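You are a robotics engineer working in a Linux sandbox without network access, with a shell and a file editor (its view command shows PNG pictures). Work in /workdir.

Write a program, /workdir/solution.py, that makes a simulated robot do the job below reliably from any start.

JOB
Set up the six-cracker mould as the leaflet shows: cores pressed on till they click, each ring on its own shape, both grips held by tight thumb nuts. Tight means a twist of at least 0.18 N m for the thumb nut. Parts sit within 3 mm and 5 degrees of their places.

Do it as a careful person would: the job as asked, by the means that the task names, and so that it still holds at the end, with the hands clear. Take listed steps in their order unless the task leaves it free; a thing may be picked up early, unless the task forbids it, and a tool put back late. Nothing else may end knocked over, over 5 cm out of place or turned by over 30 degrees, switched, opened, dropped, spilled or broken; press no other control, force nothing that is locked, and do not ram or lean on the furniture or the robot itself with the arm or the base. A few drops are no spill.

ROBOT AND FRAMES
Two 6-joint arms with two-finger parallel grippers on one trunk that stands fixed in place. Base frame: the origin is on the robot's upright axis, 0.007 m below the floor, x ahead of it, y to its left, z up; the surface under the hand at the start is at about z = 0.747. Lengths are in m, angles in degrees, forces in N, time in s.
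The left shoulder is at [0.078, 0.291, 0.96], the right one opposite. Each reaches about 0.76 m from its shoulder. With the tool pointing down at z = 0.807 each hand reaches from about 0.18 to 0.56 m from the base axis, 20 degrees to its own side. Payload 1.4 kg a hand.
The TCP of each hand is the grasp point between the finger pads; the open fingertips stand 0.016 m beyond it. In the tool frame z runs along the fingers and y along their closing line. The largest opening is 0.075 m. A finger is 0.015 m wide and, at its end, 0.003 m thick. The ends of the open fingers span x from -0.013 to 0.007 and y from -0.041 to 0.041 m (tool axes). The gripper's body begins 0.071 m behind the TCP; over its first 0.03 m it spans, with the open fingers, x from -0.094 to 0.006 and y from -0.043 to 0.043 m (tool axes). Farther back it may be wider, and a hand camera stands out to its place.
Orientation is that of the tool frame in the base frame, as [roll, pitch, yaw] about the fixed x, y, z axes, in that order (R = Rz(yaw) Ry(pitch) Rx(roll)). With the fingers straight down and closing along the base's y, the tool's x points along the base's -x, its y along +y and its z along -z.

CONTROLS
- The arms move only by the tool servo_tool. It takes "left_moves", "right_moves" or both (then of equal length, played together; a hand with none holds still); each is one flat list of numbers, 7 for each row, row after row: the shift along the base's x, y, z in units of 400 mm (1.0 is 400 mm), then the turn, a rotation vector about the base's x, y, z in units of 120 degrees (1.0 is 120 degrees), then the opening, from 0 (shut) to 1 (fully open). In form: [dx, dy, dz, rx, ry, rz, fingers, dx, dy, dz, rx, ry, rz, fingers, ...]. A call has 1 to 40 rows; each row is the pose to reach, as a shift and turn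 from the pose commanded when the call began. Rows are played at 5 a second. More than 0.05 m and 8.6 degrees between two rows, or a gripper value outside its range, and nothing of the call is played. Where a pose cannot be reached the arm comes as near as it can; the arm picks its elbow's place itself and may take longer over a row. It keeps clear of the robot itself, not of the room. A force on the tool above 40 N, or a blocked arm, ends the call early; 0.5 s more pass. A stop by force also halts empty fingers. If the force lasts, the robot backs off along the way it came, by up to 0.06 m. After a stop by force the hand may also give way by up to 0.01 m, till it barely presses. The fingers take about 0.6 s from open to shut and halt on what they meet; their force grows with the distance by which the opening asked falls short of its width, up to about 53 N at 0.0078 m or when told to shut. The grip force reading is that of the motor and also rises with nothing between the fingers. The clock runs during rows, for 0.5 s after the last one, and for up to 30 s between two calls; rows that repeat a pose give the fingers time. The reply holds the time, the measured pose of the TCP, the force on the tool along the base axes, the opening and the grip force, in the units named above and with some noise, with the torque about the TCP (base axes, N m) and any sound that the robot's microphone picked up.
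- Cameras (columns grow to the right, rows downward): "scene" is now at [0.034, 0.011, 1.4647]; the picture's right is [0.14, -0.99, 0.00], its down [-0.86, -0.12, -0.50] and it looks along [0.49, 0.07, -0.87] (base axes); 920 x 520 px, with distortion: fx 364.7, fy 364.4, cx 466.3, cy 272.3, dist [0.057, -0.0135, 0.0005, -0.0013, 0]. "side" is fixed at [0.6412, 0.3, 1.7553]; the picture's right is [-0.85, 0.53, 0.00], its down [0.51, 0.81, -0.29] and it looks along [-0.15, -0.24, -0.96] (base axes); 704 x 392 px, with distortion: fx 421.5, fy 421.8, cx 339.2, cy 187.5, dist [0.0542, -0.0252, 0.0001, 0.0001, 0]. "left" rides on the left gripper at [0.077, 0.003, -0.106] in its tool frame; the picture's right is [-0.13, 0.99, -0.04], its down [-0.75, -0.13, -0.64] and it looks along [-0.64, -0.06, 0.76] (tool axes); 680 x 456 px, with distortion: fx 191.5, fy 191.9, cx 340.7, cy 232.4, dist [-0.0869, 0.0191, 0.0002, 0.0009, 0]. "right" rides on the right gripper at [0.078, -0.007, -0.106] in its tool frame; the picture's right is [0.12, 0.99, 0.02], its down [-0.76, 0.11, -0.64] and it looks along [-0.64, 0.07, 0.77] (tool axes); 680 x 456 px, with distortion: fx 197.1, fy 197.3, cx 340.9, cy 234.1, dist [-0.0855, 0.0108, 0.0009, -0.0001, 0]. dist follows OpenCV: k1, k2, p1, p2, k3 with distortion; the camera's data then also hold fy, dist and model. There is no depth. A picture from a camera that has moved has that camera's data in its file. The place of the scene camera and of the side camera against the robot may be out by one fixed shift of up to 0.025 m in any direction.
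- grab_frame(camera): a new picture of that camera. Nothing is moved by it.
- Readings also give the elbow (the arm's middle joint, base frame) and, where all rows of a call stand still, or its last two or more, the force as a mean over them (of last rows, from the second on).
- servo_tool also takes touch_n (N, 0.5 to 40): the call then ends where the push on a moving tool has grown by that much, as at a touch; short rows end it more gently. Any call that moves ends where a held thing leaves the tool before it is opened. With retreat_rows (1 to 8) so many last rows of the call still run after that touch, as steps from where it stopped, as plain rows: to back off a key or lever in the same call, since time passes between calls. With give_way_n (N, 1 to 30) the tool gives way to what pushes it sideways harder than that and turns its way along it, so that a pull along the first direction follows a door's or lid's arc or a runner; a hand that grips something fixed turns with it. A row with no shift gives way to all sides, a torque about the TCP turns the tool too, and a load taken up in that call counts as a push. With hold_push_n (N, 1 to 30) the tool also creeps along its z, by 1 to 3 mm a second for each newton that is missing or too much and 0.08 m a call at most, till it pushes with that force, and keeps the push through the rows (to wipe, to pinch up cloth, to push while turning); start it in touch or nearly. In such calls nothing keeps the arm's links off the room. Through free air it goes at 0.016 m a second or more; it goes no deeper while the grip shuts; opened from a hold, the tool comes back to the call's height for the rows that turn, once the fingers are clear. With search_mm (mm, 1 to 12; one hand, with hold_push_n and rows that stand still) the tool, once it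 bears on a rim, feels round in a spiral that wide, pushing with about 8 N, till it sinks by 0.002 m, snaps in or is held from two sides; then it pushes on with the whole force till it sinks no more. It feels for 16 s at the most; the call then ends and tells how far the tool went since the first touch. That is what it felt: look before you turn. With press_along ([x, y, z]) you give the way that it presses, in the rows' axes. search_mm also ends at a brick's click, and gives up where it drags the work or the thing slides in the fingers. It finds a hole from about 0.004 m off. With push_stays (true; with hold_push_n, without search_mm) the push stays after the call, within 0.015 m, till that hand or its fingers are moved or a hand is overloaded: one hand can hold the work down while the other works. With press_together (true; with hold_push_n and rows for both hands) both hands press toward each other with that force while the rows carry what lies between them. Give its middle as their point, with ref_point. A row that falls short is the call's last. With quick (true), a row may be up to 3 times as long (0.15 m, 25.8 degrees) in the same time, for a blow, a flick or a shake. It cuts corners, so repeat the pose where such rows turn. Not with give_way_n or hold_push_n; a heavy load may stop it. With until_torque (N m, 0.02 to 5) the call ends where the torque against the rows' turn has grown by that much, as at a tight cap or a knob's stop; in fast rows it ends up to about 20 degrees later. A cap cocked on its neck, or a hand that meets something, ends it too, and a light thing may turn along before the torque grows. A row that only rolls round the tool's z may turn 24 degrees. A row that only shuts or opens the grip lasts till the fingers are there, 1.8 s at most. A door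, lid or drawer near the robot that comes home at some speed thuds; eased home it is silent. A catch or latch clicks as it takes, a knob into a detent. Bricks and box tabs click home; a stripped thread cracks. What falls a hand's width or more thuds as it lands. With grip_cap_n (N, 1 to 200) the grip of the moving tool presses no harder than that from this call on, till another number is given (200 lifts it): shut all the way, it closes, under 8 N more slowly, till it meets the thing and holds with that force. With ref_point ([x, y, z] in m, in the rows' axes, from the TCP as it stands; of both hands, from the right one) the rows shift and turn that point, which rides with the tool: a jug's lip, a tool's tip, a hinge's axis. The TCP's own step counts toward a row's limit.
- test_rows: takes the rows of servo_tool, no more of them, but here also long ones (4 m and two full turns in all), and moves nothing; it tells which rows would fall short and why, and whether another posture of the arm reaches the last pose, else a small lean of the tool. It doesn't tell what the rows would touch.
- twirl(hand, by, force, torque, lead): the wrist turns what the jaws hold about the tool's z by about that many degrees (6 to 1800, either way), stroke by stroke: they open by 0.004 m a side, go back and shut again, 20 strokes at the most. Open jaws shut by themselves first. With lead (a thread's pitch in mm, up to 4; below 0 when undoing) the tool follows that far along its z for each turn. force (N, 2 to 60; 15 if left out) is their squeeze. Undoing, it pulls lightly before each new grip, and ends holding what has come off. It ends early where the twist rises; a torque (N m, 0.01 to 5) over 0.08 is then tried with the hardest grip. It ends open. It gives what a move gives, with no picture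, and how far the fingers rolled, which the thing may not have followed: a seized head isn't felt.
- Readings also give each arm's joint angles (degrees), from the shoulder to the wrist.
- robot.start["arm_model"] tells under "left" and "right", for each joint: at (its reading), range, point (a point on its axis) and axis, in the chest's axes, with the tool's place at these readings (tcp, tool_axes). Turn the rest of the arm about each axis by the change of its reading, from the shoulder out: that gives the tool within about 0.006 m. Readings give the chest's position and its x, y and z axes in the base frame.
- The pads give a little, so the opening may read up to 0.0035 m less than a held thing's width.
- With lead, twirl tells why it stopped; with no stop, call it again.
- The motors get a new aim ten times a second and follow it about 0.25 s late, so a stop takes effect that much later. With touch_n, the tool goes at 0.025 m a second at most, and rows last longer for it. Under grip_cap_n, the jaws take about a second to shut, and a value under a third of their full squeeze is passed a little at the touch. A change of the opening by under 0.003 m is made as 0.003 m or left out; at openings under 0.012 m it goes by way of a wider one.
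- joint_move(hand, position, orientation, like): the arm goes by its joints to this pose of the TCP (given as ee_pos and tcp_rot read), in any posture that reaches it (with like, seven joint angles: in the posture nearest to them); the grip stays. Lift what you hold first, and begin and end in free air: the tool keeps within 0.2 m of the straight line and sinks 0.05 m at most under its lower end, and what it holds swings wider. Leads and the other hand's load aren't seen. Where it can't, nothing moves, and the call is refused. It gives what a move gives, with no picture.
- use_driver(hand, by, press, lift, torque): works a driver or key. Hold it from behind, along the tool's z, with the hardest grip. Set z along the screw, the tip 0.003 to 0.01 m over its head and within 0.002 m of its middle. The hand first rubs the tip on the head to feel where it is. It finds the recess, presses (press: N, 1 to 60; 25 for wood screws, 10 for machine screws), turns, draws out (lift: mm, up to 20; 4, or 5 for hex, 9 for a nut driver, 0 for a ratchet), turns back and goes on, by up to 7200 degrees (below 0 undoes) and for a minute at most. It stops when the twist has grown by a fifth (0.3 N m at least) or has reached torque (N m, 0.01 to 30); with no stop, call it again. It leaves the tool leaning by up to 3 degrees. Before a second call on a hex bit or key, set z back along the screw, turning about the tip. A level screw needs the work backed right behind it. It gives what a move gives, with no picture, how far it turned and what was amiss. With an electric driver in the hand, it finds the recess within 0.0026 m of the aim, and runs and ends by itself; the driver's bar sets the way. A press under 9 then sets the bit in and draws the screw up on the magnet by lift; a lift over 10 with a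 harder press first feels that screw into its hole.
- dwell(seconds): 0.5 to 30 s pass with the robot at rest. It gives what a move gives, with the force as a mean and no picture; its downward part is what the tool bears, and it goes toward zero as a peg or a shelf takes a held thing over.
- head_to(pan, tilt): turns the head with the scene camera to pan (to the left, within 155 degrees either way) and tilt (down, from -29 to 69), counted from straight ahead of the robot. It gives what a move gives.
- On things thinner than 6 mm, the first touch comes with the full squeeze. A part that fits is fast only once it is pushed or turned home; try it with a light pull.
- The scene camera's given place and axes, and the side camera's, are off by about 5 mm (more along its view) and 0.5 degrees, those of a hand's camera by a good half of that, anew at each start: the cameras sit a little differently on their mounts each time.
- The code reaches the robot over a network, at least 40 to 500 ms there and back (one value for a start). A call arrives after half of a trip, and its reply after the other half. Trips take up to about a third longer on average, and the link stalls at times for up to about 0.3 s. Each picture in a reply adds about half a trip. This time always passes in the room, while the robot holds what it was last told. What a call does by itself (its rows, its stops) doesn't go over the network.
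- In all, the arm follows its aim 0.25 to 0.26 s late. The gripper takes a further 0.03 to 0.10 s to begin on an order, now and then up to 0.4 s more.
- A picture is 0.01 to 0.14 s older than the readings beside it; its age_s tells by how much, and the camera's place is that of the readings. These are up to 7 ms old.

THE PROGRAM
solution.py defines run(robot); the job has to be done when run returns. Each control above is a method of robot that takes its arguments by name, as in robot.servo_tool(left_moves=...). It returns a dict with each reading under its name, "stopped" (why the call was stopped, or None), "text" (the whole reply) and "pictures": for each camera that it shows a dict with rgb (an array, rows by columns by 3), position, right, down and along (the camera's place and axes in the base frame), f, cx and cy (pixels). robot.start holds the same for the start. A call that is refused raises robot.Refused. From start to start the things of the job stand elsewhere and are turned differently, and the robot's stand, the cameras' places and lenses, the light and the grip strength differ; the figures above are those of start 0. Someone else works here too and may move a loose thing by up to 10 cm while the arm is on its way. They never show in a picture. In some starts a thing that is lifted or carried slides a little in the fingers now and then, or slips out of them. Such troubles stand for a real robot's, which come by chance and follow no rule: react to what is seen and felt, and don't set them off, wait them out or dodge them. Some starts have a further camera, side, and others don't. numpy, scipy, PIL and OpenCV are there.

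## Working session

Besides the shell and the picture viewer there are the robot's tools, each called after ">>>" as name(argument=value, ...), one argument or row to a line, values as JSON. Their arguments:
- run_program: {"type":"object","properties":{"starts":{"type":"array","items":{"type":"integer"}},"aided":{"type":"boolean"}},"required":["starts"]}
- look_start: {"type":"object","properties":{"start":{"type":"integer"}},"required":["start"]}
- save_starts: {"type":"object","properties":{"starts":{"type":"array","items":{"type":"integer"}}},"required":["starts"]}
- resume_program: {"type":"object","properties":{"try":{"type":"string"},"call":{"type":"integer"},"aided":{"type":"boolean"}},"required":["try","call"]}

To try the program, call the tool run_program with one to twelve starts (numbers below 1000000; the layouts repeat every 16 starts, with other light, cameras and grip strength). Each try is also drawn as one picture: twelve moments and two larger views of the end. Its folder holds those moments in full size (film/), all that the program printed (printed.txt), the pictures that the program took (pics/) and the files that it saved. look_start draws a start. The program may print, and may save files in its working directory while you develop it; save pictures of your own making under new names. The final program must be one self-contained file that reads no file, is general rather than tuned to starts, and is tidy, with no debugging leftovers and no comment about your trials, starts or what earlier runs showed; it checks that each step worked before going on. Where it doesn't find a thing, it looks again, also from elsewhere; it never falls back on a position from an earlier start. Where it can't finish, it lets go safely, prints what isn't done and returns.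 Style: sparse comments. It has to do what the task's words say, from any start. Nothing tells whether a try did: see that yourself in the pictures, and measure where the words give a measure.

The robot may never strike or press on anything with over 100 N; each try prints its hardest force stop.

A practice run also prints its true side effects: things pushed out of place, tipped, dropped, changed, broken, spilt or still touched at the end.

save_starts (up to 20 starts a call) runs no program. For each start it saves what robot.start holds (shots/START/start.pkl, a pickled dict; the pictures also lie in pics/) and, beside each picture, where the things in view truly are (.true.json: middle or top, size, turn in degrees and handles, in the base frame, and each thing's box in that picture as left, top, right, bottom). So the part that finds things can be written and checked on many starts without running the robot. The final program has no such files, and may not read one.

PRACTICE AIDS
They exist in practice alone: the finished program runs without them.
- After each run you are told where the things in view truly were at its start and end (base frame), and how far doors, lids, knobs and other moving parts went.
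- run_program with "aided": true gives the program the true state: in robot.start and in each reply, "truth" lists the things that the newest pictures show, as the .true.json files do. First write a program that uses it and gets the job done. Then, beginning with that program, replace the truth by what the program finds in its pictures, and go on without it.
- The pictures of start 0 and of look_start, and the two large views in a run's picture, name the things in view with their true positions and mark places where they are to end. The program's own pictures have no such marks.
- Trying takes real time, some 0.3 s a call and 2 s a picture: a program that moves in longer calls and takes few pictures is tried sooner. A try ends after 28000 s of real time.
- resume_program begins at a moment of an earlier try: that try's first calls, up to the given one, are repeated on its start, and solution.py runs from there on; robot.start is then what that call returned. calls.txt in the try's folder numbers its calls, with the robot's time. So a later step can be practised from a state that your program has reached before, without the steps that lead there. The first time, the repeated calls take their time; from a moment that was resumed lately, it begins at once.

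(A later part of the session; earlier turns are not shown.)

```bash
cd /workdir && cat dev/src/g_plan.py && sed -n 1,94p dev/src/c_parts.py
```

```text
# ---------------------------------------------------------------- choosing grasps and places

LEANS = rad(np.arange(0, 51, 5))
AZIMUTHS = rad(np.arange(0, 360, 15))
PLAY = np.array([0.010, 0.0065, 0.004])
Move = namedtuple("Move", "cost arm part lean pick place seat by_ends", defaults=[None] * 7)
NO_MOVE = Move(np.inf)


def cheapest(moves):
    return min(moves, key=lambda move: move.cost, default=NO_MOVE)


def hand_points(arm, opening):
    """Points on the hand, each with the room it needs below and beside it."""
    rows = []
    for back in (0, 0.004, 0.008, 0.013, 0.019, 0.027, 0.037, 0.047, 0.057, 0.064, 0.069, 0.071, 0.082):
        rear = -np.interp(back, (0, 0.057, 0.066, 0.071), (0.004, 0.057, 0.073, 0.095))
        outer = opening / 2 + 0.003 + 0.26 * back
        for x, y in ((0.007, opening / 2), (rear, opening / 2), (0.007, outer), (rear / 2, outer), (rear, outer)):
            rows += [(x, side * y, 0.015 - back, 0.05 * back, 0.07 * back) for side in (-1, 1)]
    rows += [(x, y, -0.071, 0.005, 0.008) for x in (-0.094, -0.07, 0.006) for y in np.linspace(-0.043, 0.043, 5)]
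    rows += [(x, y, -0.1, 0.005, 0.008) for x in (-0.094, 0.006) for y in (-0.043, 0, 0.043)]
    for lens in (arm.mount[:3, 3], (0.075, 0, -0.114)):
        rows += [(*lens, 0.015, 0.011), (*lens, 0.008, 0.018)]
    return np.array(rows + [(*-TOOL, 0.055, 0.045)])


def tip_drop(lean):
    """How far the finger tips reach below the pinch."""
    return 0.007 * np.cos(lean) + 0.006 * abs(np.sin(lean))


class Room:
    """For any point over the bench, how far it is sideways from the nearest thing that reaches its height.

    One part may be left out. Where a hand sees that part sunk into the board, it sees all round it as much lower."""

    def __init__(self, bench, but=None):
        heights = bench.relief(but)
        self.corner, self.levels, self.but = bench.corner, np.unique(heights[::2, ::2]), but
        cells = (cv2.distanceTransform((heights <= z).astype(np.uint8), cv2.DIST_L2, 5) for z in (0, *self.levels))
        self.fields = np.array([cv2.convertScaleAbs(np.minimum(distances, 85), alpha=3) for distances in cells])
        if but:
            self.levels -= np.clip(bench.level(but.middle) + 0.0005 - but.points[:, 2].min(), 0, 0.004)

    def free(self, X, below=0.0):
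        i, j = np.moveaxis(np.clip((X - self.corner)[..., :2] / MAP_CELL + 0.5, 0, MAP_SIZE - 1).astype(int), -1, 0)
        return (self.fields[np.searchsorted(self.levels, X[..., 2] - below), i, j] / 3 - 0.5) * MAP_CELL

    def clearance(self, T, points):
        return (self.free(apply(T, points[:, :3]), points[:, 3]) - points[:, 4]).min(-1)

    def pinches_more(self, T, width):
        """Whether another thing would come between the fingers as they close on the part that is left out."""
        edges = [(x, side * (width / 2 - 0.003), 0.013 - back)
                 for back in np.arange(0, 0.06, 0.006) for x in (0.005, -back) for side in (-1, 1)]
        return self.but is not None and self.free(apply(T, edges)).min(-1) < 0

    def rate(self, arm, T, width):
        """The cost of each hand pose round something of this width, infinite where it won't do, and its opening."""
        openings = np.clip(width + 2 * PLAY, 0, FULL_GAP)
        costs, reached = np.full(T.shape[:-2] + PLAY.shape, np.inf), arm.spare(T) > rad(1.5)
        for i, opening in enumerate(openings):
            room = np.minimum(self.clearance(T[reached], hand_points(arm, opening)), PLAY[i])
            spare = arm.spare(T[reached], opening)
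            cost = 3 * (1 - room / PLAY[0]) ** 4 + 5 * np.maximum(1 - room / 0.003, 0)
            cost += 2 * np.maximum(1 - spare / rad(14), 0) ** 2
            costs[..., i][reached] = np.where((room > 0) & (spare > rad(1.5)), cost, np.inf)
        return np.where(self.pinches_more(T, width), np.inf, costs.min(-1)), openings[costs.argmin(-1)]


def lean_cost(lean):
    return ((lean - rad(20)) / rad(30)) ** 2


def vagueness(arm, part, lean, T):
    """A hand that leans far sees poorly what it holds, and a stretched arm comes to rest far off its aim."""
    easy = rad(29 if part.kind == "nut" else 35)
    return 1.5 * max((lean - easy) / rad(7), 0) ** 2 + 4 * max(1 - arm.spare(T) / rad(8), 0)


def grasps(part, T, leans, by_ends=False):
    """Hand poses, by lean and azimuth, that take a part at pose T. A lying one is first taken towards its lower end."""
    leans, along = np.reshape(leans, (-1, 1)), angle_of(T[:, 2])
    if abs(T[2, 2]) >= 0.5:
        level = T if T[2, 2] > 0 else T @ pose(R=rot_x(np.pi))
        azimuths, shifts = mesh(part.azimuths, part.shifts)
        short = shifts[:, None] + part.overhang + 0.003 * (part.kind in SIDES) * (leans[..., None] > rad(47))
        return level @ hand_pose(part.pinch - short * heading(azimuths), azimuths, leans)
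    up, aside = (0.011, 0.022) if part.kind == "grip" else (0, 0.004)
    point = T[:3, 3] + np.maximum(tip_drop(leans) + 0.0012 - part.half_width, up)[..., None] * UP
    if by_ends:
        off = np.array([(0, 0, 0.0015), (0, aside, 0.0015), (0, -aside, 0.0015), (0, 0, 0.009)] * 2) @ rot_z(-along)
        return hand_pose(point + off, along + np.repeat([np.pi / 2, -np.pi / 2], 4), leans)
    return hand_pose(point + 0.002 * T[:3, 2], along + np.array([np.pi, 0]), leans)


def round_nut(point, azimuth, lean):
    """Hand poses for turning a nut. It sits well ahead in the pads, for a hard twist rolls it backwards."""
    return hand_pose(point - 0.003 * heading(azimuth), azimuth, lean)


class Planner:
    """The ways to move one part, as things lie now. It is not put down near a part that is to be shunned."""

    def __init__(self, bench, hands, part, shunned=None):
        self.bench, self.hands, self.part, self.shunned, self.room = bench, hands, part, shunned, Room(bench, part)
        xs, ys = (np.arange(margin - half, half - 0.02, 0.016) for half, margin in zip(bench.board_half, (0.06, 0.024)))
        spots = apply(bench.board, list(itertools.product(xs, ys, [0])))
        around = self.space(spots) - part.half_width
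        good = (around > 0.011) & (norm((spots - part.middle)[:, :2], axis=1) > 0.02 * (part.failures > 0))
        self.spots = spots[good]
        self.spot_costs = 2 * np.maximum(1 - around[good] / 0.045, 0) ** 2 + norm(self.spots - part.middle, axis=1)
        self.whim, self.rated = np.random.default_rng(part.failures), {}

    def space(self, X):
        """The free board round these points. Where a part was lost from sight, it may still stand."""
        limits = [self.room.free(X + 0.003 * UP), self.bench.inset(X)]
        limits += [norm((X - place)[..., :2], axis=-1) - 0.015 for place in self.bench.phantoms]
        if self.shunned:
            limits.append(norm(X - self.shunned.middle, axis=-1) - self.shunned.half_width - 0.04)
        return np.min(limits, 0)

    def rate(self, arm, T, by_ends=False):
        """After failures some chance enters, so that another way gets tried."""
        costs = self.room.rate(arm, T, self.part.width(by_ends))[0]
        return costs + 0.5 * min(self.part.failures, 3) * self.whim.random(costs.shape)

    def best_by_lean(self, arm, T, leans):
        poses = grasps(self.part, T, leans)
        ahead = poses[..., 1, 1] * np.cos(arm.bearing(T[:3, 3])) - poses[..., 0, 1] * np.sin(arm.bearing(T[:3, 3]))
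        askew = np.maximum(abs(poses[..., 2, 1]) - 0.2, 0)
        costs = self.rate(arm, poses) + 0.3 * (1 - ahead) + 10 * askew
        return costs.min(1), poses[np.arange(len(poses)), costs.argmin(1)]

    def seatings(self, seats):
        """For each arm and lean, the best way into one of the seats, as yet without a pick."""
        part = self.part
        for arm in self.hands:
            ways = [(*self.best_by_lean(arm, self.bench.plate @ seat.place, LEANS), seat) for seat in seats]
            for i, lean in enumerate(LEANS):
                moves = []
                for costs, places, seat in ways:
                    cost = costs[i] + lean_cost(lean) + vagueness(arm, part, lean, places[i])
                    cost += norm(places[i, :3, 3] - part.middle)
                    moves.append(Move(cost, arm, part, lean, None, places[i], seat))
                if cheapest(moves).cost < np.inf:
                    yield cheapest(moves)

    def to_seat(self, seats):
        moves = []
        for move in self.seatings(seats):
            (cost,), (pick,) = self.best_by_lean(move.arm, self.part.T, move.lean)
            moves.append(move._replace(cost=move.cost + cost, pick=pick))
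        return cheapest(moves)

    def spot_poses(self, lean, lying):
        part = self.part
        if lying and part.kind == "grip":
            aslant = pose(R=Rotation.from_rotvec(rad(50) * heading(AZIMUTHS)).as_matrix())
            return shifted(aslant @ hand_pose(np.zeros(3), AZIMUTHS, lean), self.spots[:, None] + 0.028 * UP)
        height = max(tip_drop(lean) + 0.0012, part.half_width) if lying else part.half_height + part.pinch[2]
        return hand_pose(self.spots[:, None] + height * UP, AZIMUTHS, lean)

    def rate_spots(self, arm, lean, lying, by_ends=False):
        key = (arm, lean, lying, by_ends)
        if key not in self.rated:
            self.rated[key] = self.rate(arm, self.spot_poses(lean, lying), by_ends)
        return self.rated[key]

    def handiness(self, seats):
        """For each spot and azimuth, the cost of bringing the upright part from there into a seat."""
        seatings = sorted(self.seatings(seats), key=lambda move: move.cost)
        takers = [move for arm in self.hands for move in [m for m in seatings if m.arm is arm][:2]]
        takers = takers or [Move(0, arm, lean=rad(40)) for arm in self.hands]
        costs = np.min([move.cost + self.rate_spots(move.arm, move.lean, False) for move in takers], 0)
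        return np.min([np.roll(costs, int(round(a / AZIMUTHS[1])), 1) for a in self.part.azimuths], 0)

    def best_spot(self, arm, lean, lying, later=0, by_ends=False):
        costs = self.rate_spots(arm, lean, lying, by_ends) + later + self.spot_costs[:, None]
        if self.part.kind == "grip":
            reach = 0.055 + max(self.part.shifts)
            axis = self.spots[:, None, None] + np.linspace(-reach, reach, 7)[:, None] * heading(AZIMUTHS)[:, None]
            costs[self.space(axis).min(-1) < 0.024] = np.inf
        if not costs.size:
            return np.inf, None
        return costs.min(), self.spot_poses(lean, lying).reshape(-1, 4, 4)[costs.argmin()]

    def to_spot(self, seats):
        """A move to a free spot on the board that leaves the part upright, or a step nearer to that."""
        if self.part.lying and self.part.kind == "grip":
            return cheapest(self.topplings())
        later = np.minimum(self.handiness(seats), np.inf if seats and self.part.upright else 8)
        if self.part.lying:
            return cheapest(move for arm in self.hands
                            for move in (*self.uprightings(arm, later), *self.turnings(arm, later)))
        moves, swing = [], rad(85 if self.part.kind == "nut" else 70)
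        for arm in self.hands:
            leans = rad([-30, -20, -10] * self.part.leaning + [0, 10, 20, 30, 40] * bool(self.part.upright) + [45, 50])
            for lean, cost, pick in zip(leans, *self.best_by_lean(arm, self.part.T, leans)):
                if cost < np.inf:
                    more, place = (self.best_spot(arm, lean, False, later) if self.part.upright
                                   else self.best_spot(arm, lean - swing, True))
                    cost += lean_cost(np.pi - tilt_of(pick)) * (1 + 2 * self.part.leaning)
                    moves.append(Move(cost + more, arm, self.part, lean, pick, place))
        return cheapest(moves)

    def put_aside(self, arm):
        """Where to put down a part that is in the hand, so that it stands if that can be had."""
        axis = arm.hold[:3, 2]
        lean = np.arctan2(-axis[0], -axis[2])
        lying = not rad(-35) < lean < rad(55)
        lean = np.clip(wrap(lean + np.pi / 2, np.pi) if lying else lean, rad(-35), rad(50))
        cost, place = self.best_spot(arm, lean, lying)
        return place if cost < np.inf else None

    def stroke(self, point):
        """The arm, lean and run of azimuths that turn a nut at this point farthest clockwise in one grip."""
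        ways = []
        for arm, lean in itertools.product(self.hands, LEANS):
            azimuths = arm.bearing(point) + rad(np.arange(77, -78, -7))
            costs = self.room.rate(arm, round_nut(point, azimuths, lean), self.part.width())[0]
            for limit in (0.15, 0.5, 1.2):
                for first, last in np.nonzero(np.diff(np.r_[False, costs < limit, False]))[0].reshape(-1, 2):
                    worth = np.log(last - first) - limit - abs(lean - rad(15))
                    worth += 0.2 * self.part.failures * self.whim.random()
                    ways += [(worth, arm, lean, azimuths[first:last])] * int(last - first > 6)
        if not ways:
            raise Trouble("there is no room to turn a nut")
        return max(ways, key=lambda way: way[0])[1:]

    def rakings(self, grip):
        """Ways to draw a ring nearer with a grip, held by one end, that slopes into it. Their place is a path."""
        ring, source = self.part, Planner(self.bench, self.hands, grip)
        inside = np.r_[ring.middle[:2], self.bench.level(ring.points).max() + 2 * ring.half_height - 0.012]
        for arm, lean in itertools.product(self.hands, LEANS[-4:]):
            (cost,), (pick,) = source.best_by_lean(arm, grip.T, lean)
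            if cost == np.inf:
                continue
            end = grip.middle + grip.body.offsets[0] * heading(azimuth_of(pick)) - grip.half_height * UP
            for turn, slope, short in itertools.product((-20, -10, 0, 10, 20), (7, 11, 15), (0, 0.007, 0.014)):
                azimuth = arm.bearing(ring.middle) + rad(turn)
                way = -np.arange(0, 0.07, 0.003)[:, None] * heading(azimuth)
                clear = np.logical_and.accumulate(self.room.free(ring.middle + way, 0.003) > ring.body.radius)
                way = way[:max(clear.sum(), 9)]
                T = hand_pose(np.zeros(3), azimuth, lean - rad(slope))
                path = shifted(T, inside - short * heading(azimuth) - apply(T @ inv(pick), end) + way)
                more = source.rate(arm, path).max() + 200 * short - slope / 4 - len(way) / 8
                yield Move(cost + more, arm, grip, lean, pick, path)

    def draggings(self):
        """Ways to slide the part to where it has most room, with shut fingers on it or in it. Their place is a path."""
        part, hollow = self.part, self.part.kind in SIDES
        foot = np.vstack(np.linspace(part.points, np.roll(part.points, 1, 0), 9))
        foot[:, 2] = max(self.bench.board[2, 3], foot[:, 2].min() + 0.002)
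        way = max(heading(AZIMUTHS), key=lambda way: sum(self.space(foot + s * way).min() for s in (0.015, 0.035)))
        steps = np.arange(0, 0.04 + 0.015 * hollow, 0.003)[:, None] * way
        top = np.r_[part.middle[:2], part.points[:, 2].max() - 0.008 * hollow]
        for arm, lean in itertools.product(self.hands, LEANS[::2]):
            paths = hand_pose(top + tip_drop(lean) * UP + steps, AZIMUTHS[:, None], lean)
            costs = self.room.rate(arm, paths, 0.0)[0].max(1) + lean_cost(lean + rad(10))
            costs += 0.3 * part.failures * self.whim.random(costs.shape)
            yield Move(costs.min(), arm, part, lean, None, paths[costs.argmin()])

    def uprightings(self, arm, later):
        """The hand swings a lying part most of the way up, and it rocks the rest."""
        leans = np.arange(-40, 56, 5)
        picks = grasps(self.part, self.part.T, rad(leans))
        stand = functools.cache(lambda lean: self.best_spot(arm, rad(lean), False, later))
        for ((i, flipped), cost), rest in itertools.product(np.ndenumerate(self.rate(arm, picks)), (0, 5, 10, 15, 20)):
            lean = leans[i] + (90 - rest) * (1 if flipped else -1)
            if cost < np.inf and -40 <= lean <= 50:
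                more, place = stand(lean)
                yield Move(cost + more + (rest / 14) ** 2, arm, self.part, rad(leans[i]), picks[i, flipped], place)

    def topplings(self):
        """A grip that stands on its side is taken by its faces and put down aslant, so that it falls flat."""
        for arm, lean in itertools.product(self.hands, LEANS[::3]):
            picks = grasps(self.part, self.part.T, lean, True)[0]
            costs = self.rate(arm, picks, True) + 150 * norm(apply(picks, [PINCH])[:, 0] - self.part.middle, axis=1)
            more, place = self.best_spot(arm, lean, True, by_ends=True)
            yield Move(costs.min() + more, arm, self.part, lean, picks[costs.argmin()], place, None, True)

    def turnings(self, arm, later):
        """A lying part, taken by its sides or by its ends, is laid where it can be stood up next."""
        steep = np.min([self.rate_spots(hand, rad(45), True) for hand in self.hands], 0) + later.min(initial=8) + 3
        for by_ends, lean in itertools.product((False, True), rad([-20, 0, 15, 30, 40])):
            picks = grasps(self.part, self.part.T, lean, by_ends)[0]
            for pick, cost in zip(picks, self.rate(arm, picks, by_ends)):
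                if cost < np.inf:
                    turn = azimuth_of(pick) - angle_of(-self.part.T[:, 2])
                    more, place = self.best_spot(arm, lean, True, np.roll(steep, round(turn / AZIMUTHS[1]), 1), by_ends)
                    total = cost + more + lean_cost(lean) / 4 + 150 * norm(apply(pick, PINCH) - self.part.middle)
                    yield Move(total, arm, self.part, lean, pick, place, None, by_ends)


# ---------------------------------------------------------------- the parts, at their nominal size

PAD_PLACES = [("green", 0.040, 0.078), ("pink", 0.040, 0.0), ("yellow", 0.040, -0.078),
              ("yellow", -0.040, 0.078), ("pink", -0.040, 0.0), ("green", -0.040, -0.078)]
SIDES = {"green": 4, "pink": 6, "yellow": 32}
PAD_WIDTH = {"green": 0.0408, "pink": 0.0429, "yellow": 0.0444}
PAD_TURN = {"green": 0.0, "pink": np.pi / 6, "yellow": 0.0}
RING_WIDTH = {"green": 0.052, "pink": 0.054, "yellow": 0.0566}
PLATE_TOP, PLATE_FOOT, PIN_TOP, STUD_TOP, STUD_Y, DOWEL_X = -0.007, -0.022, 0.012, 0.025, 0.146, 0.045
BOARD_THICKNESS, NUT_TRAVEL = 0.009, 0.005
FIRM_TWIST = 0.28  # beyond the joints' friction: well over the 0.18 N m asked for
COUNTS = {"grip": 2, "green": 2, "pink": 2, "yellow": 2, "nut": 2, "core": 6}
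SYMMETRY = {"grip": 180, "green": 90, "pink": 60}
SMALL = ("core", "nut")


def part_shape(kind, k):
    """A loose part about its middle, as it stands in the mould: a core's hole and a nut's collar face down."""
    if kind == "core":
        return [Prism("white", 24, k * 0.018, k * -0.013, k * 0.013, bevel=k * 0.0022)]
    if kind == "nut":
        return [Prism("yellow", 24, k * 0.026, k * -0.0028, k * 0.0087, bevel=k * 0.0013)]
    if kind == "grip":
        return [Prism("brown", 4, k * 0.130, k * -0.010, k * 0.010, length=k * 0.036)]
    return [Prism(kind, SIDES[kind], k * RING_WIDTH[kind], k * -0.010, k * 0.010, k * 0.0027, turn=PAD_TURN[kind])]


def plate_shape(k):
    return [Prism("white", 4, k * 0.17, k * PLATE_FOOT, k * PLATE_TOP, length=k * 0.32)]


def pad_tops(k):
    """The coloured tops, in the plate's frame: origin between them, x away from the robot."""
    return [Prism(c, SIDES[c], k * PAD_WIDTH[c], 0, 0, centre=(k * x, k * y), turn=PAD_TURN[c])
            for c, x, y in PAD_PLACES]


def plate_fittings(k):
    """What stands on the plate: pads, pins, dowels and studs."""
    posts = [(x, y, PIN_TOP) for _, x, y in PAD_PLACES]
    posts += [(x, y, PIN_TOP if x else STUD_TOP) for x in (-DOWEL_X, 0, DOWEL_X) for y in (-STUD_Y, STUD_Y)]
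    return pad_tops(k) + [Prism("white", 8, k * 0.006, 0, k * top, centre=(k * x, k * y)) for x, y, top in posts]


class Part:
    """A part to be put in: inspected once it is known which way up it lies, verified once a hand has seen it."""

    def __init__(self, kind, k, T, failures=0):
        self.kind, self.shape, self.T = kind, part_shape(kind, k), T
        self.body = self.shape[0]
        self.half_height = k * 0.0075 if kind == "nut" else self.body.high
        self.half_width = self.body.offsets.min()
        self.bulk = self.body.points * [1, 1, 0] + np.sign(self.body.points) * self.half_height * UP
        self.pinch = UP * (0.0105 - self.half_height if kind == "nut" else 0.003)
        self.overhang = 0.002 * (kind == "nut")
        self.azimuths = rad(np.arange(0, 360, SYMMETRY.get(kind, 15)))
        self.small = kind in SMALL
        self.seat, self.inspected, self.verified, self.failures = None, not self.small, False, failures
        self.guesses = []  # how it may lie, if it has fallen

    @property
    def middle(self):
        return self.T[:3, 3]

    @property
    def lying(self):
        return abs(self.T[2, 2]) < 0.5

    @property
    def upright(self):
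        return self.T[2, 2] >= 0.5

    @property
    def leaning(self):
        return bool((self.kind == "nut" or self.guesses) and 0.5 <= self.T[2, 2] < 0.975)

    @property
    def shifts(self):
        """How far off its middle it may be taken."""
        return (0, 0.02, -0.02, 0.04, -0.04) if self.kind == "grip" and self.guesses else (0,)

    @property
    def points(self):
        return apply(self.T, self.bulk)

    def width(self, by_ends=False):
        return 2 * (self.half_height if by_ends else self.half_width)

    def distance(self, point):
        point = apply(inv(self.T), point)
        return max(*(self.body.normals @ point - self.body.offsets), abs(point[2]) - self.half_height)
```

```bash
cd /workdir && cat dev/src/i_handling.py
```

```text
# ---------------------------------------------------------------- handling the parts

class Worker(Cell):
    """The single operations of the job. Each checks its result and raises Trouble if it failed."""

    def regrasp(self, move):
        """The planned grasp adapted to where the part is now seen, and the opening for it."""
        poses = grasps(move.part, move.part.T, move.lean, move.by_ends)[0]
        costs, openings = Room(self.bench, move.part).rate(move.arm, poses, move.part.width(move.by_ends))
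        turns = abs(wrap(np.array([azimuth_of(T) for T in poses]) - azimuth_of(move.pick)))
        off = norm(apply(poses, [PINCH])[:, 0] - move.part.middle, axis=1)
        costs = np.where(turns < rad(50), costs + 3 * turns + 150 * off, np.inf)
        if costs.min() == np.inf:
            raise Trouble(f"there is no room to take a {move.part}")
        return poses[costs.argmin()], openings[costs.argmin()]

    def feel_level(self, arm, part, T):
        """Rests the finger tips on the board beside a low part, which tells how low it lies."""
        arm.bear(arm.solve(shifted(T, -0.004 * UP)), 2)
        foot = min(part.middle[2] - part.half_height, apply(part.T, part.body.points)[:, 2].min())
        rise = apply(arm.tool, FINGER[:2])[:, 2].min() - foot
        note('  felt', mm(rise), self.robot.last[arm.name + '_contact_force'])  # dev
        if abs(rise) < 0.007:
            part.T = shifted(part.T, rise * UP)

    def take(self, move):
        arm, part = move.arm, move.part
        arm.opening = FULL_GAP
        self.approach(arm, move.pick, 0.04, rad(3.5))
        first = arm.look()
        self.bench.align(first, part.middle)
        self.locate(part, [first], 0.007)
        T, opening = self.regrasp(move)
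        arm.fingers(opening)
        drift = np.zeros(3)
        for tolerance in np.array([0.004, 0.005, 0.006]) + 0.002 * (self.bench.inset(part.middle) < 0):
            middle = part.middle
            arm.land(shifted(T, -drift), 0.04, free=True)
            drift += 0.4 * np.clip((arm.tool - T)[:3, 3], -0.004, 0.004)
            if part.kind == "nut" and not (part.lying or part.guesses):
                self.feel_level(arm, part, T)
                self.sight(part, [arm.look()], 0.006)
            else:
                self.sight(part, [first, arm.look()], 0.003)
            T = shifted(T, part.middle - middle)
            miss = (apply(arm.tool, PINCH) - apply(T, PINCH)) @ rot_z(azimuth_of(T))
            note('  landed', mm(miss), 'opening', mm(opening))  # dev
            if norm(miss * [1, 0.5, 1]) < tolerance:
                break
            arm.rise(0.03)
        else:
            raise Trouble(f"the hand does not get to a {part}")
        hold = pose((inv(arm.tool) @ part.T)[:3, 3] * [1, 0, 1], (inv(T) @ part.T)[:3, :3])
        if not arm.clasp(part.width(move.by_ends)):
            raise Trouble(f"the fingers did not close on a {part}")
        arm.held, arm.hold = part, hold
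        arm.rise(0.04)
        self.check_hold(arm, arm.look(), 0.002, 0.0015)

    def check_hold(self, arm, view, level_sigma, height_sigma):
        """Fits the held part anew, for it may have slid in the fingers."""
        part = arm.held
        if not arm.gripping:
            raise Trouble(f"a {part} slipped out of the fingers")
        sigma, axes = [level_sigma, 0.0003, height_sigma, 0.005, 0.04, 0.01], rot_z(azimuth_of(view.tool))
        fit = Fit([view], part.shape, view.tool @ arm.hold, sigma, reaches=(8, 5, 3, 2), axes=axes)
        snap(view, [(part.shape, fit.T)], f'held {fit.merit:.2f} {fit.count}')  # dev
        d = difference(fit.T, view.tool @ arm.hold).reshape(2, 3) @ rot_z(azimuth_of(view.tool)); note('  held', mm(d[0]), deg(d[1]).round(1), 'merit %.2f' % fit.merit, 'gap', mm(arm.gap - arm.width))  # dev
        if part.kind == "nut" and part.upright:
            arm.hold = inv(view.tool) @ find_bore(view, part, view.tool @ arm.hold)[0]
        elif fit.merit > 0.3:
            arm.hold = inv(view.tool) @ fit.T

    def let_go(self, arm):
        """Takes the load off the arm, opens as far as there is room and lifts the hand away."""
        part, arm.held = arm.held, None
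        arm.relax()
        arm.fingers(Room(self.bench, part).rate(arm, shifted(arm.tool, 0.004 * UP), arm.gap + 0.001)[1])
        arm.rise(0.035)

    def set_down(self, arm, place):
        part = arm.held
        self.approach(arm, place, 0.04)
        self.check_hold(arm, arm.look(), 0.001, 0.002)
        T = shifted(place, (self.bench.board[2, 3] - 0.003 - apply(place @ arm.hold, part.bulk)[:, 2].min()) * UP)
        arm.land(T, 0.04)
        arm.bear(arm.solve(T), 1.5)
        note('  set down', mm(difference(arm.tool, T)[:3]), 'tilt %.0f' % deg(tilt_of(part.T)))  # dev
        self.let_go(arm)
        part.settle(self.bench.board[2, 3])

    def slide_part(self, move, part, force):
        """Comes down on a loose part and takes it along the move's path, bearing on it with this force."""
        arm, part.failures, part.verified = move.arm, part.failures + 1, False
        part.disturb()
        self.approach(arm, move.place[0], 0.045)
        arm.land(move.place[0], 0.045)
        if force:
            arm.bear(arm.solve(move.place[0]), force)
        note('  borne', mm(difference(arm.tool, move.place[0])[:3]), self.robot.last[arm.name + '_contact_force'])  # dev
        servo({arm: arm.tracing(move.place, force)})
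        note('  swept', mm(difference(arm.tool, move.place[-1])[:3]), self.robot.last[arm.name + '_contact_force'])  # dev
        arm.rise(0.05)

    def rake(self, ring):
        """Draws a far ring nearer with a grip, and lays that back; tells whether there was a way to."""
        grips = [part for part in self.bench.loose if part.kind == "grip"]
        for grip in grips:
            grip.overhang = grip.body.offsets[0] - 0.01
        try:
            move = cheapest(move for grip in grips for move in Planner(self.bench, self.hands, ring).rakings(grip))
            note('RAKE', self.robot.n, ring, mm(ring.middle), 'cost %.1f' % move.cost, move.cost < np.inf and (move.arm.name, mm(move.place[[0, -1], :3, 3]).tolist(), int(deg(azimuth_of(move.place[0]))), deg(move.lean), 180 - deg(tilt_of(move.place[0]))))  # dev
            if move.cost == np.inf:
                return False
            self.take(move)
        finally:
            for grip in grips:
                grip.overhang = 0.0
        self.slide_part(move, ring, 0)
        self.set_down(move.arm, move.pick)
        return True

    def drag(self, part):
        """Slides a part away from what hems it in; tells whether there was a way to."""
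        move = cheapest(Planner(self.bench, self.hands, part).draggings())
        note('DRAG', self.robot.n, part, mm(part.middle), 'cost %.1f' % move.cost, move.cost < np.inf and (move.arm.name, mm(move.place[[0, -1], :3, 3]).tolist(), int(deg(azimuth_of(move.place[0]))), deg(move.lean)))  # dev
        if move.cost == np.inf:
            return False
        move.arm.opening = 0.0
        self.slide_part(move, part, 2 if part.kind in SIDES else 7)
        return True

    def plate_seen(self, view):
        """The plate's pose as it appears to a hand, with that arm's errors in it."""
        fit = self.bench.fit_plate(view, [0.004, 0.004, 0.004, 0.008, 0.008, 0.015], (12, 8, 5, 3, 2))
        if fit.count < 25 or fit.found < 0.3:
            raise Trouble("the hand does not find the plate")
        return fit.T

    def sight_seat(self, arm, seat):
        """The plate, the held part's offset from its seat, and the direction from that part to the camera."""
        view = arm.look()
        self.check_hold(arm, view, 0.0007, 0.002)
        plate, middle = self.plate_seen(view), (view.tool @ arm.hold)[:3, 3]
        return plate, middle - (plate @ seat.place)[:3, 3], (view.eye - middle) / norm(view.eye - middle)

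    def insert(self, move):
        """Brings the held part onto its pin, pad or stud, and returns the joint angles at which it is home.

        One camera tells poorly how far off a small part is held. One that misses rests at a known height, which
        tells it. So a nut is first set down beside its stud's middle on purpose."""
        arm, part, seat = move.arm, move.part, move.seat
        self.approach(arm, move.place, seat.clear + 0.03)
        arm.land(shifted(move.place, (seat.clear + 0.01) * UP), 0.02, free=True)
        plate = self.sight_seat(arm, seat)[0]
        note('  plate seen', mm(difference(plate @ seat.place, self.bench.plate @ seat.place)))  # dev
        T, drift, doubt, sunk, arm.sounds = move.place, np.zeros(3), 12.0 * seat.small, seat.sunk, []
        probing = part.kind == "nut"
        for step in seat.tries:
            T = seat.hand_for(plate, T, arm.hold)
            aside = rot_z(azimuth_of(T)) @ ((0, 0.004, 0) if probing else (step, 0, 0))
            home = shifted(T, aside - drift)
            arm.land(shifted(home, (seat.entry - 0.003) * UP), seat.clear - seat.entry + 0.022)
            arm.bear(arm.solve(home), 3, 0.04)
            seen, off, sight = self.sight_seat(arm, seat)
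            moved = ((seen - plate) @ seat.place)[:3, 3] * [1, 1, 0]
            axes = rot_z(azimuth_of(T)); note('  peck', self.robot.n, part.kind, mm(off @ axes), 'aimed', mm(step), 'drift', mm(drift @ axes)[:2], 'moved', mm(moved @ axes)[:2], 'motor', mm(difference(arm.tool, home)[:3] @ axes))  # dev
            plate, drift = shifted(plate, moved), drift + 0.4 * np.clip(off + moved - aside, -0.003, 0.003) * [1, 1, 0]
            height = seat.clear - 0.006
            while not seat.small and seat.sunk < off[2] < height:
                arm.wiggle(shifted(home, off[2] * UP), 3)
                arm.bear(arm.solve(home), 3)
                height, off = off[2] - 0.001, self.sight_seat(arm, seat)[1]
                note('  wiggle', self.robot.n, part.kind, mm(off @ axes))  # dev
            centred = norm(off[:2]) < 0.006 and (not seat.small or norm(np.cross(off - 0.001 * UP, sight)) < 0.003)
            if centred and off[2] < sunk and not probing:
                seat.part, part.seat, part.failures = part, seat, 0
                return arm.solve(home)
            beside = probing and abs(off @ T[:3, 1]) > 0.002
            if seat.small and beside == probing and -0.008 < seat.entry - off[2] < 0.0035 + 0.004 * beside:
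                probing, doubt = False, max(doubt, 4 * (off[2] > seat.entry + 0.002))
                unexplained = (seat.entry - off[2]) / (doubt * sight[2] ** 2 + 1)
                arm.hold = shifted(arm.hold, doubt * sight[2] * unexplained * sight @ T[:3, :3])
                doubt, sunk = doubt / (doubt * sight[2] ** 2 + 1) / 2, seat.sunk - unexplained
            arm.rise(max(seat.entry - off[2], 0) + 0.008)
        raise Trouble(f"the {seat} does not go on")

    def press(self, arm, seat, home):
        for force in (13, 20, 26, 31, 35):
            if arm.sounds or arm.bear(home, force, may_stop=True)["stopped"]:
                break
            note('  press', force, arm.sounds, self.robot.last[arm.name + '_contact_force'], mm(difference(arm.tool, arm.true_pose(home))[:3]))  # dev
        seat.done = any("snap" in sound or "click" in sound for sound in arm.sounds)
        arm.bear(home, 0)

    def press_again(self, seat):
        """Takes hold of a part that is not quite home and presses it once more."""
        part = seat.part
        move = Planner(self.bench, self.hands, part).to_seat([seat])
        if move.cost == np.inf:
            raise Trouble(f"the {seat} is out of reach")
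        arm = move.arm
        arm.opening = self.regrasp(move)[1]
        self.approach(arm, move.place, 0.035)
        T = self.plate_seen(arm.look()) @ inv(self.bench.plate) @ move.place
        arm.land(T)
        home, arm.hold, arm.sounds = arm.solve(T), inv(T) @ part.T, []
        if arm.clasp(part.width()) and part.kind == "core":
            self.press(arm, seat, home)
            low = arm.tool[2, 3]
            arm.bear(home, -4)
            seat.done |= arm.tool[2, 3] < low + 0.004
            arm.bear(home, 3)
        elif arm.gripping:
            arm.wiggle(T, 3)
            arm.bear(home, 8)
        self.let_go(arm)
        self.confirm(arm, seat)

    def confirm(self, arm, seat):
        """Looks whether a part that the hand has left sits as it should."""
        part, view = seat.part, arm.look()
        part.T, place = self.bench.plate @ seat.place, self.plate_seen(view) @ seat.place
        shape = [part.body.filled()] if part.body.wall else part.shape
        fit = Fit([view], shape, place, [0.0007, 0.0007, 0.003, 0.04, 0.04, 0.03], self.bench.solids(part), (6, 4, 2))
        off = inv(place) @ fit.T
        snap(view, [(shape, fit.T)], f'seated {fit.merit:.2f}')  # dev
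        note('  confirm', self.robot.n, seat, mm(off[:3, 3]), 'tilt %.1f merit %.2f' % (deg(tilt_of(off)), fit.merit))  # dev
        if fit.merit < (0.2 if seat.small else 0.1) and not seat.done:
            seat.vacate()
            raise Trouble(f"the {seat} has left its place")
        if not seat.small:
            seat.done = off[2, 3] < seat.sunk and tilt_of(off) < rad(4.5)
        if not seat.done and part.kind != "nut":
            raise Trouble(f"the {seat} is not home")

    def put_in(self, move):
        arm, seat = move.arm, move.seat
        home = self.insert(move)
        if seat.kind == "core":
            self.press(arm, seat, home)
        self.let_go(arm)
        self.confirm(arm, seat)

    def circle_nut(self, arm, pinch, lean, azimuths):
        """The hand's pose at a nut for any azimuth. The arm's errors change as it turns, so it looks thrice."""
        points = {}
        for azimuth in np.linspace(azimuths[-1], azimuths[0], 3):
            self.approach(arm, round_nut(apply(self.bench.plate, pinch), azimuth, lean), 0.035)
            with contextlib.suppress(Trouble):
                points[azimuth] = apply(self.plate_seen(arm.look()), pinch)
        note('  circle', [mm(p - apply(self.bench.plate, pinch)).tolist() for p in points.values()])  # dev
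        if not points:
            raise Trouble("the hand does not find the plate")
        marks, columns = list(points), np.transpose(list(points.values()))
        return lambda azimuth: round_nut(np.stack([np.interp(azimuth, marks, c) for c in columns], -1), azimuth, lean)

    def tighten(self, seat):
        """Runs a nut down its stud, stroke by stroke, and twists it tight."""
        nut = seat.part
        pinch = seat.place[:3, 3] + nut.pinch + (0.002 - self.bench.k * NUT_TRAVEL) * UP
        arm, lean, azimuths = Planner(self.bench, self.hands, nut).stroke(apply(self.bench.plate, pinch))
        note('tighten', seat, arm.name, deg(lean).round(), deg(azimuths[[0, -1]]).round())  # dev
        opening = arm.opening = nut.width() + 0.014
        hand_at = self.circle_nut(arm, pinch, lean, azimuths)
        arm.land(hand_at(azimuths[0]))
        turned_by, idle_twists, limit = 0.0, [0.08], 0.21
        for _ in range(60):
            if not arm.clasp(nut.width(), 40):
                break
            note('  grip', self.robot.n, mm((arm.tool - hand_at(azimuths[0]))[:3, 3] @ rot_z(azimuths[0])), mm(arm.gap), 'twist', arm.twist)  # dev
            stopped = servo({arm: arm.tracing(hand_at(azimuths), 2)}, may_stop=True, until_torque=limit)["stopped"]
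            turned_by += wrap(azimuths[0] - azimuth_of(arm.tool))
            now = azimuths[0] - wrap(azimuths[0] - azimuth_of(arm.tool)); note('  stroke', self.robot.n, deg(turned_by).round(), mm((arm.tool - hand_at(now))[:3, 3] @ rot_z(now)), 'twist', arm.twist, (stopped or '')[:18])  # dev
            if stopped or arm.twist > np.median(idle_twists) + 0.12:
                start, limit = min(azimuths.mean() + rad(25), azimuths[0]), min(limit + 0.03, 0.3)
                self.swing_back(arm, hand_at, start, opening)
                end = max(start - rad(70), azimuths[-1])
                seat.done = self.twist_tight(arm, hand_at, start, end, np.median(idle_twists))
            else:
                idle_twists.append(arm.twist)
            if seat.done or turned_by > rad(9 * 360):
                break
            self.swing_back(arm, hand_at, azimuths[0], opening)
        self.let_go(arm)
        self.confirm(arm, seat)
        if not seat.done:
            raise Trouble(f"the {seat} does not get tight")

    def swing_back(self, arm, hand_at, azimuth, opening):
        """Opens, and turns the hand about a nut to a new azimuth."""
        arm.relax(opening)
        turn = wrap(azimuth - azimuth_of(arm.tool))
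        shares = np.linspace(0, 1, int(abs(turn) / rad(7)) + 3)
        heights = 0.005 * np.minimum(3 * np.sin(np.pi * shares), 1)
        servo({arm: arm.tracing([shifted(T, h * UP) for T, h in zip(hand_at(azimuth + (shares - 1) * turn), heights)])})
        for _ in range(3):
            short = hand_at(azimuth)[2, 3] - arm.tool[2, 3]
            if abs(short) > 0.0025:
                servo({arm: [arm.above(arm.aim, short)] * 2})

    def twist_tight(self, arm, hand_at, start, end, idle_twist):
        """Turns on in small steps until the twist is well over the one asked for; tells whether it got there."""
        arm.fingers(0)
        twists = [0.0]
        for azimuth in np.arange(start, end, -rad(3)):
            if servo({arm: arm.tracing(hand_at(azimuth - rad([0, 3])))}, may_stop=True)["stopped"]:
                break
            twists.append(arm.twist - max(idle_twist, 0.08))
            if np.mean(twists[-2:]) > FIRM_TWIST or (len(twists) > 6 and max(twists[-3:]) < 0.06):
                break
        note('  twists', np.array(twists), round(idle_twist, 2), arm.sounds)  # dev
        return np.mean(twists[-2:]) > FIRM_TWIST

    def plate_holds(self, distance):
        """How each hand takes the plate to slide it: by a near dowel, or by the grip on that."""
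        bench, room = self.bench, Room(self.bench)
        for arm, seat in zip(self.arms, bench.steps[2]):
            height, width = (0.008, 0.036) if seat.part else (0.005, 0.006)
            poses = bench.plate @ hand_pose(bench.k * np.array([-DOWEL_X, -arm.side * STUD_Y, height]), 0, LEANS)
            costs, openings = room.rate(arm, poses, bench.k * width)
            costs[arm.spare(shifted(poses, (distance + 0.015) * bench.plate[:3, 0])) < 0] += 10
            best = (costs + lean_cost(LEANS - rad(25))).argmin()
            if costs[best] == np.inf:
                raise Trouble("there is no room to take the plate")
            yield arm, poses[best], openings[best], bench.k * width

    def slide_board(self, distance):
        """Both hands lead the plate away from the robot by a distance, bearing down so that the board goes along."""
        bench, way, holds = self.bench, self.bench.plate[:3, 0], {}
        for arm, T, opening, width in list(self.plate_holds(distance)):
            arm.opening = opening
            self.approach(arm, T, 0.035, alone=False)
            holds[arm] = self.plate_seen(arm.look()) @ inv(bench.plate) @ T
            arm.land(holds[arm])
            note('  at plate', mm(difference(arm.tool, holds[arm])[:3]))  # dev
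            if not arm.clasp(width):
                arm.fingers(opening)
                arm.bear(arm.solve(shifted(holds[arm], -0.003 * (UP + way))), 2)
                if not arm.clasp(width):
                    raise Trouble("the fingers did not close on the plate")
            note('slide', mm(distance), arm.name, deg(np.pi - tilt_of(T)).round(), mm(arm.gap), 'board', mm(bench.board[:2, 3]))  # dev
        gone = np.zeros(3)
        load, pulls = (12, (-9, -12, -15)) if distance < 0 else (7, (7, 10, 13))
        for pull in pulls:
            steps = np.linspace(gone @ way, distance, int(abs(distance - gone @ way) / 0.004) + 2)
            paths = {arm: [arm.pushing(arm.solve(shifted(T, s * way)), pull * way - load * UP) for s in steps]
                     for arm, T in holds.items()}
            servo({arm: [*np.linspace(arm.aim, path[0], 6), *path[1:]] for arm, path in paths.items()})
            gone = np.mean([(arm.tool - T)[:3, 3] for arm, T in holds.items()], 0)
            note('  gone', mm(gone), [self.robot.last[a.name + '_contact_force'] for a in holds])  # dev
            if (distance - gone @ way) * np.sign(distance) < 0.01:
                break
        servo({arm: np.linspace(arm.aim, arm.q, 7) for arm in holds})
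        bench.move_plate(shifted(bench.plate, 0.95 * gone))
        for arm in holds:
            self.let_go(arm)

    def recover(self):
        """Puts down what a hand still holds and lifts the hands off the work."""
        for arm in self.arms:
            arm.read(self.robot.dwell(seconds=0.5))
            part = arm.held
            if part and not part.seat and arm.clasp():
                arm.relax()
                arm.rise(0.03)
                place = Planner(self.bench, self.hands, part).put_aside(arm)
                if place is not None:
                    self.set_down(arm, place)
            if self.bench and arm.tool[2, 3] < self.bench.plate[2, 3] + 0.05:
                self.let_go(arm)
            arm.held = None
```

```bash
cd /workdir && cat dev/src/h_cell.py
```

```text
# ---------------------------------------------------------------- looking and getting about

# Reach, bearing off the plate, height, azimuth, lean and roll of the views in which a hand gets to know its errors.
CALIBRATION_VIEWS = [
    (0.50, 0, 0.15, 0, 35, 0), (0.58, 0, 0.12, 0, 45, 0), (0.50, 18, 0.11, -50, 30, 20),
    (0.44, 12, 0.10, -30, 15, 0), (0.38, 25, 0.10, -45, 5, 0), (0.36, 0, 0.17, 0, 35, 0),
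    (0.42, -12, 0.10, 30, 15, 0), (0.50, -14, 0.11, 45, 30, -20), (0.53, 0, 0.09, 0, 20, 25),
    (0.44, 0, 0.08, 0, 0, 0), (0.38, -10, 0.08, 75, -5, 0), (0.52, 5, 0.08, -10, 15, -25)]
WORK_HEIGHT = 0.775  # rough height of the pads, until the cameras have measured it
CUBE = np.array(list(itertools.product((-1, 1), repeat=3)))


class Cell:
    """The robot at the bench: what it sees and how it gets about."""

    def __init__(self, robot):
        self.robot, self.arms = robot, [Arm(robot, "left"), Arm(robot, "right")]
        self.arms[1].twin, self.arms[0].twin = self.arms
        self.palette, self.head_error = Palette(), np.eye(4)
        self.bench, self.hands, self.centre = None, [], np.array([0.6, 0, WORK_HEIGHT])
        self.setbacks, self.whim = 0, np.random.default_rng(0)

    def route(self, arm, goal):
        """Swings to these joint angles, lifted at the shoulder as little as clears everything."""
        ways = [np.array([arm.q, goal]) - [0, lift, 0, 0, 0, 0] for lift in rad([0, 2, 4, 7, 10, 14, 19, 25])]
        blocked = [0]
        if self.bench and arm in self.hands:
            opening = max(arm.gap, arm.opening)
            room, points = Room(self.bench, arm.held), hand_points(arm, opening)
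            if arm.held:
                load = apply(arm.hold, np.vstack([arm.held.bulk * [share, share, 1] for share in (0.2, 0.6, 1)]))
                points = np.vstack([points, np.pad(load, ((0, 0), (0, 2)))])
            qs = np.array([np.linspace(*way, 30) for way in ways])
            poses = arm.footing @ forward(arm.side, qs + arm.joint_error(goal, 0))
            clearance = room.clearance(poses, points + [0, 0, 0, 0.018, 0.012])
            blocked = (clearance < 0).sum(1) + (body_clearance(arm.side, qs, opening) < 0.004).sum(1)
        way = ways[np.argmin(blocked)]
        arm.swing(*(way if way is not ways[0] else []), goal)

    def park(self, arm):
        outward = np.clip(rad(30) - arm.side * arm.bearing(self.centre), 0, rad(50))
        q = np.r_[-outward, rad([-15, 90, 65, 0, 0])]
        if abs(arm.q - q).max() > rad(4):
            self.route(arm, q)

    def approach(self, arm, T, height=0.0, lift=0.0, alone=True):
        """Brings the hand to some height over a pose, and higher still by a lift at the shoulder."""
        for other in self.arms:
            if alone and other is not arm:
                self.park(other)
        self.route(arm, arm.above(arm.solve(T), height) - [0, lift, 0, 0, 0, 0])

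    def overview(self):
        for arm in self.arms:
            self.park(arm)
        picture = self.robot.grab_frame(camera="scene")["pictures"]["scene"]
        view = View(picture, self.head_error @ camera_pose(picture), self.palette)
        view.hide(TRUNK_CORNER * CUBE[1::2], 2)
        for arm in self.arms:
            tool, _, joints = chain(arm.side, arm.q)
            joints = [arm.root - 0.03 * UP, *joints[1:5], apply(tool, PALM.mean(0))]
            for ends in zip(joints, joints[1:]):
                view.hide(np.vstack([end + 0.042 * CUBE for end in ends]), 2)
        return view

    def face_plate(self):
        for pan in (None, 0, 35, -35):
            if pan is not None:
                self.robot.head_to(pan=pan, tilt=50)
            view = self.overview()
            fit = find_plate(view, WORK_HEIGHT, 1, 0.15)
            if fit:
                self.centre = view.on_level(view.project(fit.T[:3, 3]), WORK_HEIGHT)[0]
                self.robot.head_to(pan=float(deg(angle_of(self.centre))), tilt=55)
                return
        raise Trouble("the plate is not to be seen")

    def tour(self, arm):
        """Pictures of the plate from many postures."""
        shots = []
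        for reach, off, height, azimuth, lean, roll in CALIBRATION_VIEWS:
            bearing = arm.bearing(self.centre) - arm.side * rad(off)
            place = arm.root + min(reach, arm.distance(self.centre) - 0.02) * heading(bearing)
            place[2] = WORK_HEIGHT + height
            T = hand_pose(place, bearing - arm.side * rad(azimuth), rad(lean), arm.side * rad(roll))
            if arm.spare(T, FULL_GAP) > rad(1):
                self.approach(arm, T)
                shots.append(arm.shoot())
        return shots

    def get_bearings(self):
        """Calibrates the arms and the cameras on the plate and finds the parts."""
        self.face_plate()
        self.hands = [arm for arm in self.arms if arm.distance(self.centre) < 0.8]
        shots, sightings, tips, plate = {arm: self.tour(arm) for arm in self.hands}, [], {}, None
        for arm in self.hands:
            views = [arm.view(*shot) for shot in shots[arm]]
            pixels = find_finger_tips(views, arm.gap)
            if pixels is not None:
                tips[arm] = (views[0], arm.gap, pixels)
            for shot, view in zip(shots[arm], views):
                fit = find_plate(view, WORK_HEIGHT, 1, 1)
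                if fit:
                    unbound = Fit([view], pad_tops(1), fit.T, [1] * 6, reaches=(2, 2))
                    sightings.append(Sighting(arm, shot, view, unbound))
                    plate = fit.T
            note('calibration', arm.name, len(views), sum(s.arm is arm for s in sightings), arm in tips)  # dev
            if sum(s.arm is arm for s in sightings) < 5:
                raise Trouble(f"the {arm.name} hand does not find the plate")
        bench = Bench(*calibrate(sightings, tips, plate))
        view = self.overview()
        fit = find_plate(view, bench.plate[2, 3], bench.k, 0.15)
        if not fit:
            raise Trouble("the plate is not to be seen")
        level = pose(fit.T[:3, 3], rot_z(yaw_of(fit.T)))
        fit = Fit([view], pad_tops(bench.k), level, [0.03] * 3 + [1e-4, 1e-4, 0.1], reaches=(2, 2))
        error = bench.plate @ inv(fit.T)
        self.head_error, view.T = error @ self.head_error, error @ view.T
        for _ in range(2):
            bench.learn_colours([view])
            bench.find_board(view)
            bench.parts = []
            bench.survey(view)
        for arm in self.hands:
            bench.learn_colours([arm.view(*shot) for shot in shots[arm]])
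        bench.map_clutter(view)
        self.bench = bench

    def survey(self):
        view = self.overview()
        self.bench.track_plate(view)
        self.bench.fit_board(view)
        self.bench.survey(view)
        snap(view, [(p.shape, p.T) for p in self.bench.loose], 'survey', 200)  # dev
        if not self.bench.complete and not self.bench.search_afield:
            self.sweep()
            self.bench.survey(self.overview())
        audit(self)  # dev

    def look_at(self, arm, point, side=None, height=0.055):
        """A picture of a point from near by: low down, and from along the line of this azimuth if one is given."""
        beyond, lean, azimuth = mesh((0, 0.025, 0.05), LEANS[::2], AZIMUTHS)
        poses = hand_pose(point + height * UP + beyond[:, None] * heading(azimuth), azimuth, lean)
        costs = Room(self.bench).rate(arm, poses, FULL_GAP)[0] + 3 * (arm.spare(poses, FULL_GAP) < rad(5)) + 20 * beyond
        costs += lean_cost(lean - rad(15)) - 0.3 * np.cos(azimuth - arm.bearing(point))
        costs += 0.5 * self.setbacks * self.whim.random(costs.shape)
        if side is not None:
            costs += 6 * np.sin(azimuth - side) ** 2
        if costs.min() == np.inf:
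            raise Trouble("a place cannot be looked at")
        arm.opening = FULL_GAP
        self.approach(arm, poses[costs.argmin()])
        return arm.look()

    def nearest_hand(self, point):
        return min(self.hands, key=lambda arm: abs(arm.distance(point) - 0.4))

    def sweep(self):
        """The hands look over the board for what the head does not find."""
        bench = self.bench
        for x, y in itertools.product((-0.9, 0.3), (0.7, 0, -0.7)):
            if not bench.complete:
                point = apply(bench.board, [*bench.board_half * (x, y), 0])
                arm = self.nearest_hand(point)
                point += (np.clip(arm.distance(point), 0.24, 0.58) - arm.distance(point)) * heading(arm.bearing(point))
                view = self.look_at(arm, point, height=0.14)
                bench.weed(view)
                bench.add_missing(view, 0.1, CLEAR)
                snap(view, [(p.shape, p.T) for p in bench.loose], 'sweep', 220)  # dev
                note('sweep', self.robot.n, len(bench.parts), bench.parts[-1], mm(bench.parts[-1].middle), round(bench.parts[-1].merit, 2))  # dev
        bench.search_afield |= not bench.complete

    def sight(self, part, views, radius):
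        """Fits a loose part to a hand's pictures of it; tells whether it shows in them."""
        fit = (self.bench.match_stray(views, part, radius) if part.guesses
               else self.bench.match(views, part, views[0].project(part.middle), radius))
        for view in views: snap(view, [(part.shape, fit.T if fit else part.T)], f'{part.kind} {fit.merit if fit else 0:.2f}')  # dev
        if fit: note('  locate', part.kind, mm(fit.T[:3, 3] - part.middle), 'tilt %.0f merit %.2f' % (deg(tilt_of(fit.T)), fit.merit))  # dev
        expected = fit and part.verified and norm(fit.T[:3, 3] - part.middle) < 0.004
        if not fit or fit.merit < (0.2 if part.kind in SIDES else 0.16 if expected else 0.26):
            return False
        part.T, part.verified = fit.T, True
        return True

    def locate(self, part, views, radius):
        if not self.sight(part, views, radius):
            self.bench.dismiss(part)
            raise Trouble(f"a {part} is not where it was seen")

    def inspect(self, part):
        """Tells from two sides whether a part stands, leans or lies, and which end is which."""
        arm, height = self.nearest_hand(part.middle), max(0.055, part.body.radius + 0.035)
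        side = angle_of(part.T[:, 2]) + np.pi / 2 if part.lying else arm.bearing(part.middle) + np.pi / 4
        views = [self.look_at(arm, part.middle, angle_of(part.T[:, 0]) if part.kind == "grip" else side, height)]
        self.bench.align(views[0], part.middle)
        views.append(self.look_at(arm, part.middle, azimuth_of(arm.tool) + np.pi / 2, height))
        self.locate(part, views, 0.008)
        if part.small and part.lying and max(squareness(view, part) for view in views) < 0.65:
            views = [self.look_at(arm, part.middle, angle_of(part.T[:, 2]), 0.04), *views]
            self.locate(part, views, 0.003)
        if part.small and is_reversed(max(views, key=lambda view: squareness(view, part)), part):
            part.T = part.T @ pose(2 * part.body.centre, rot_x(np.pi))
        if part.guesses and tilt_of(part.T) < rad(6) and not self.bench.over_plate(part.points).any():
            part.settle(self.bench.level(part.middle))
            self.bench.lost = None
        part.inspected = True
```

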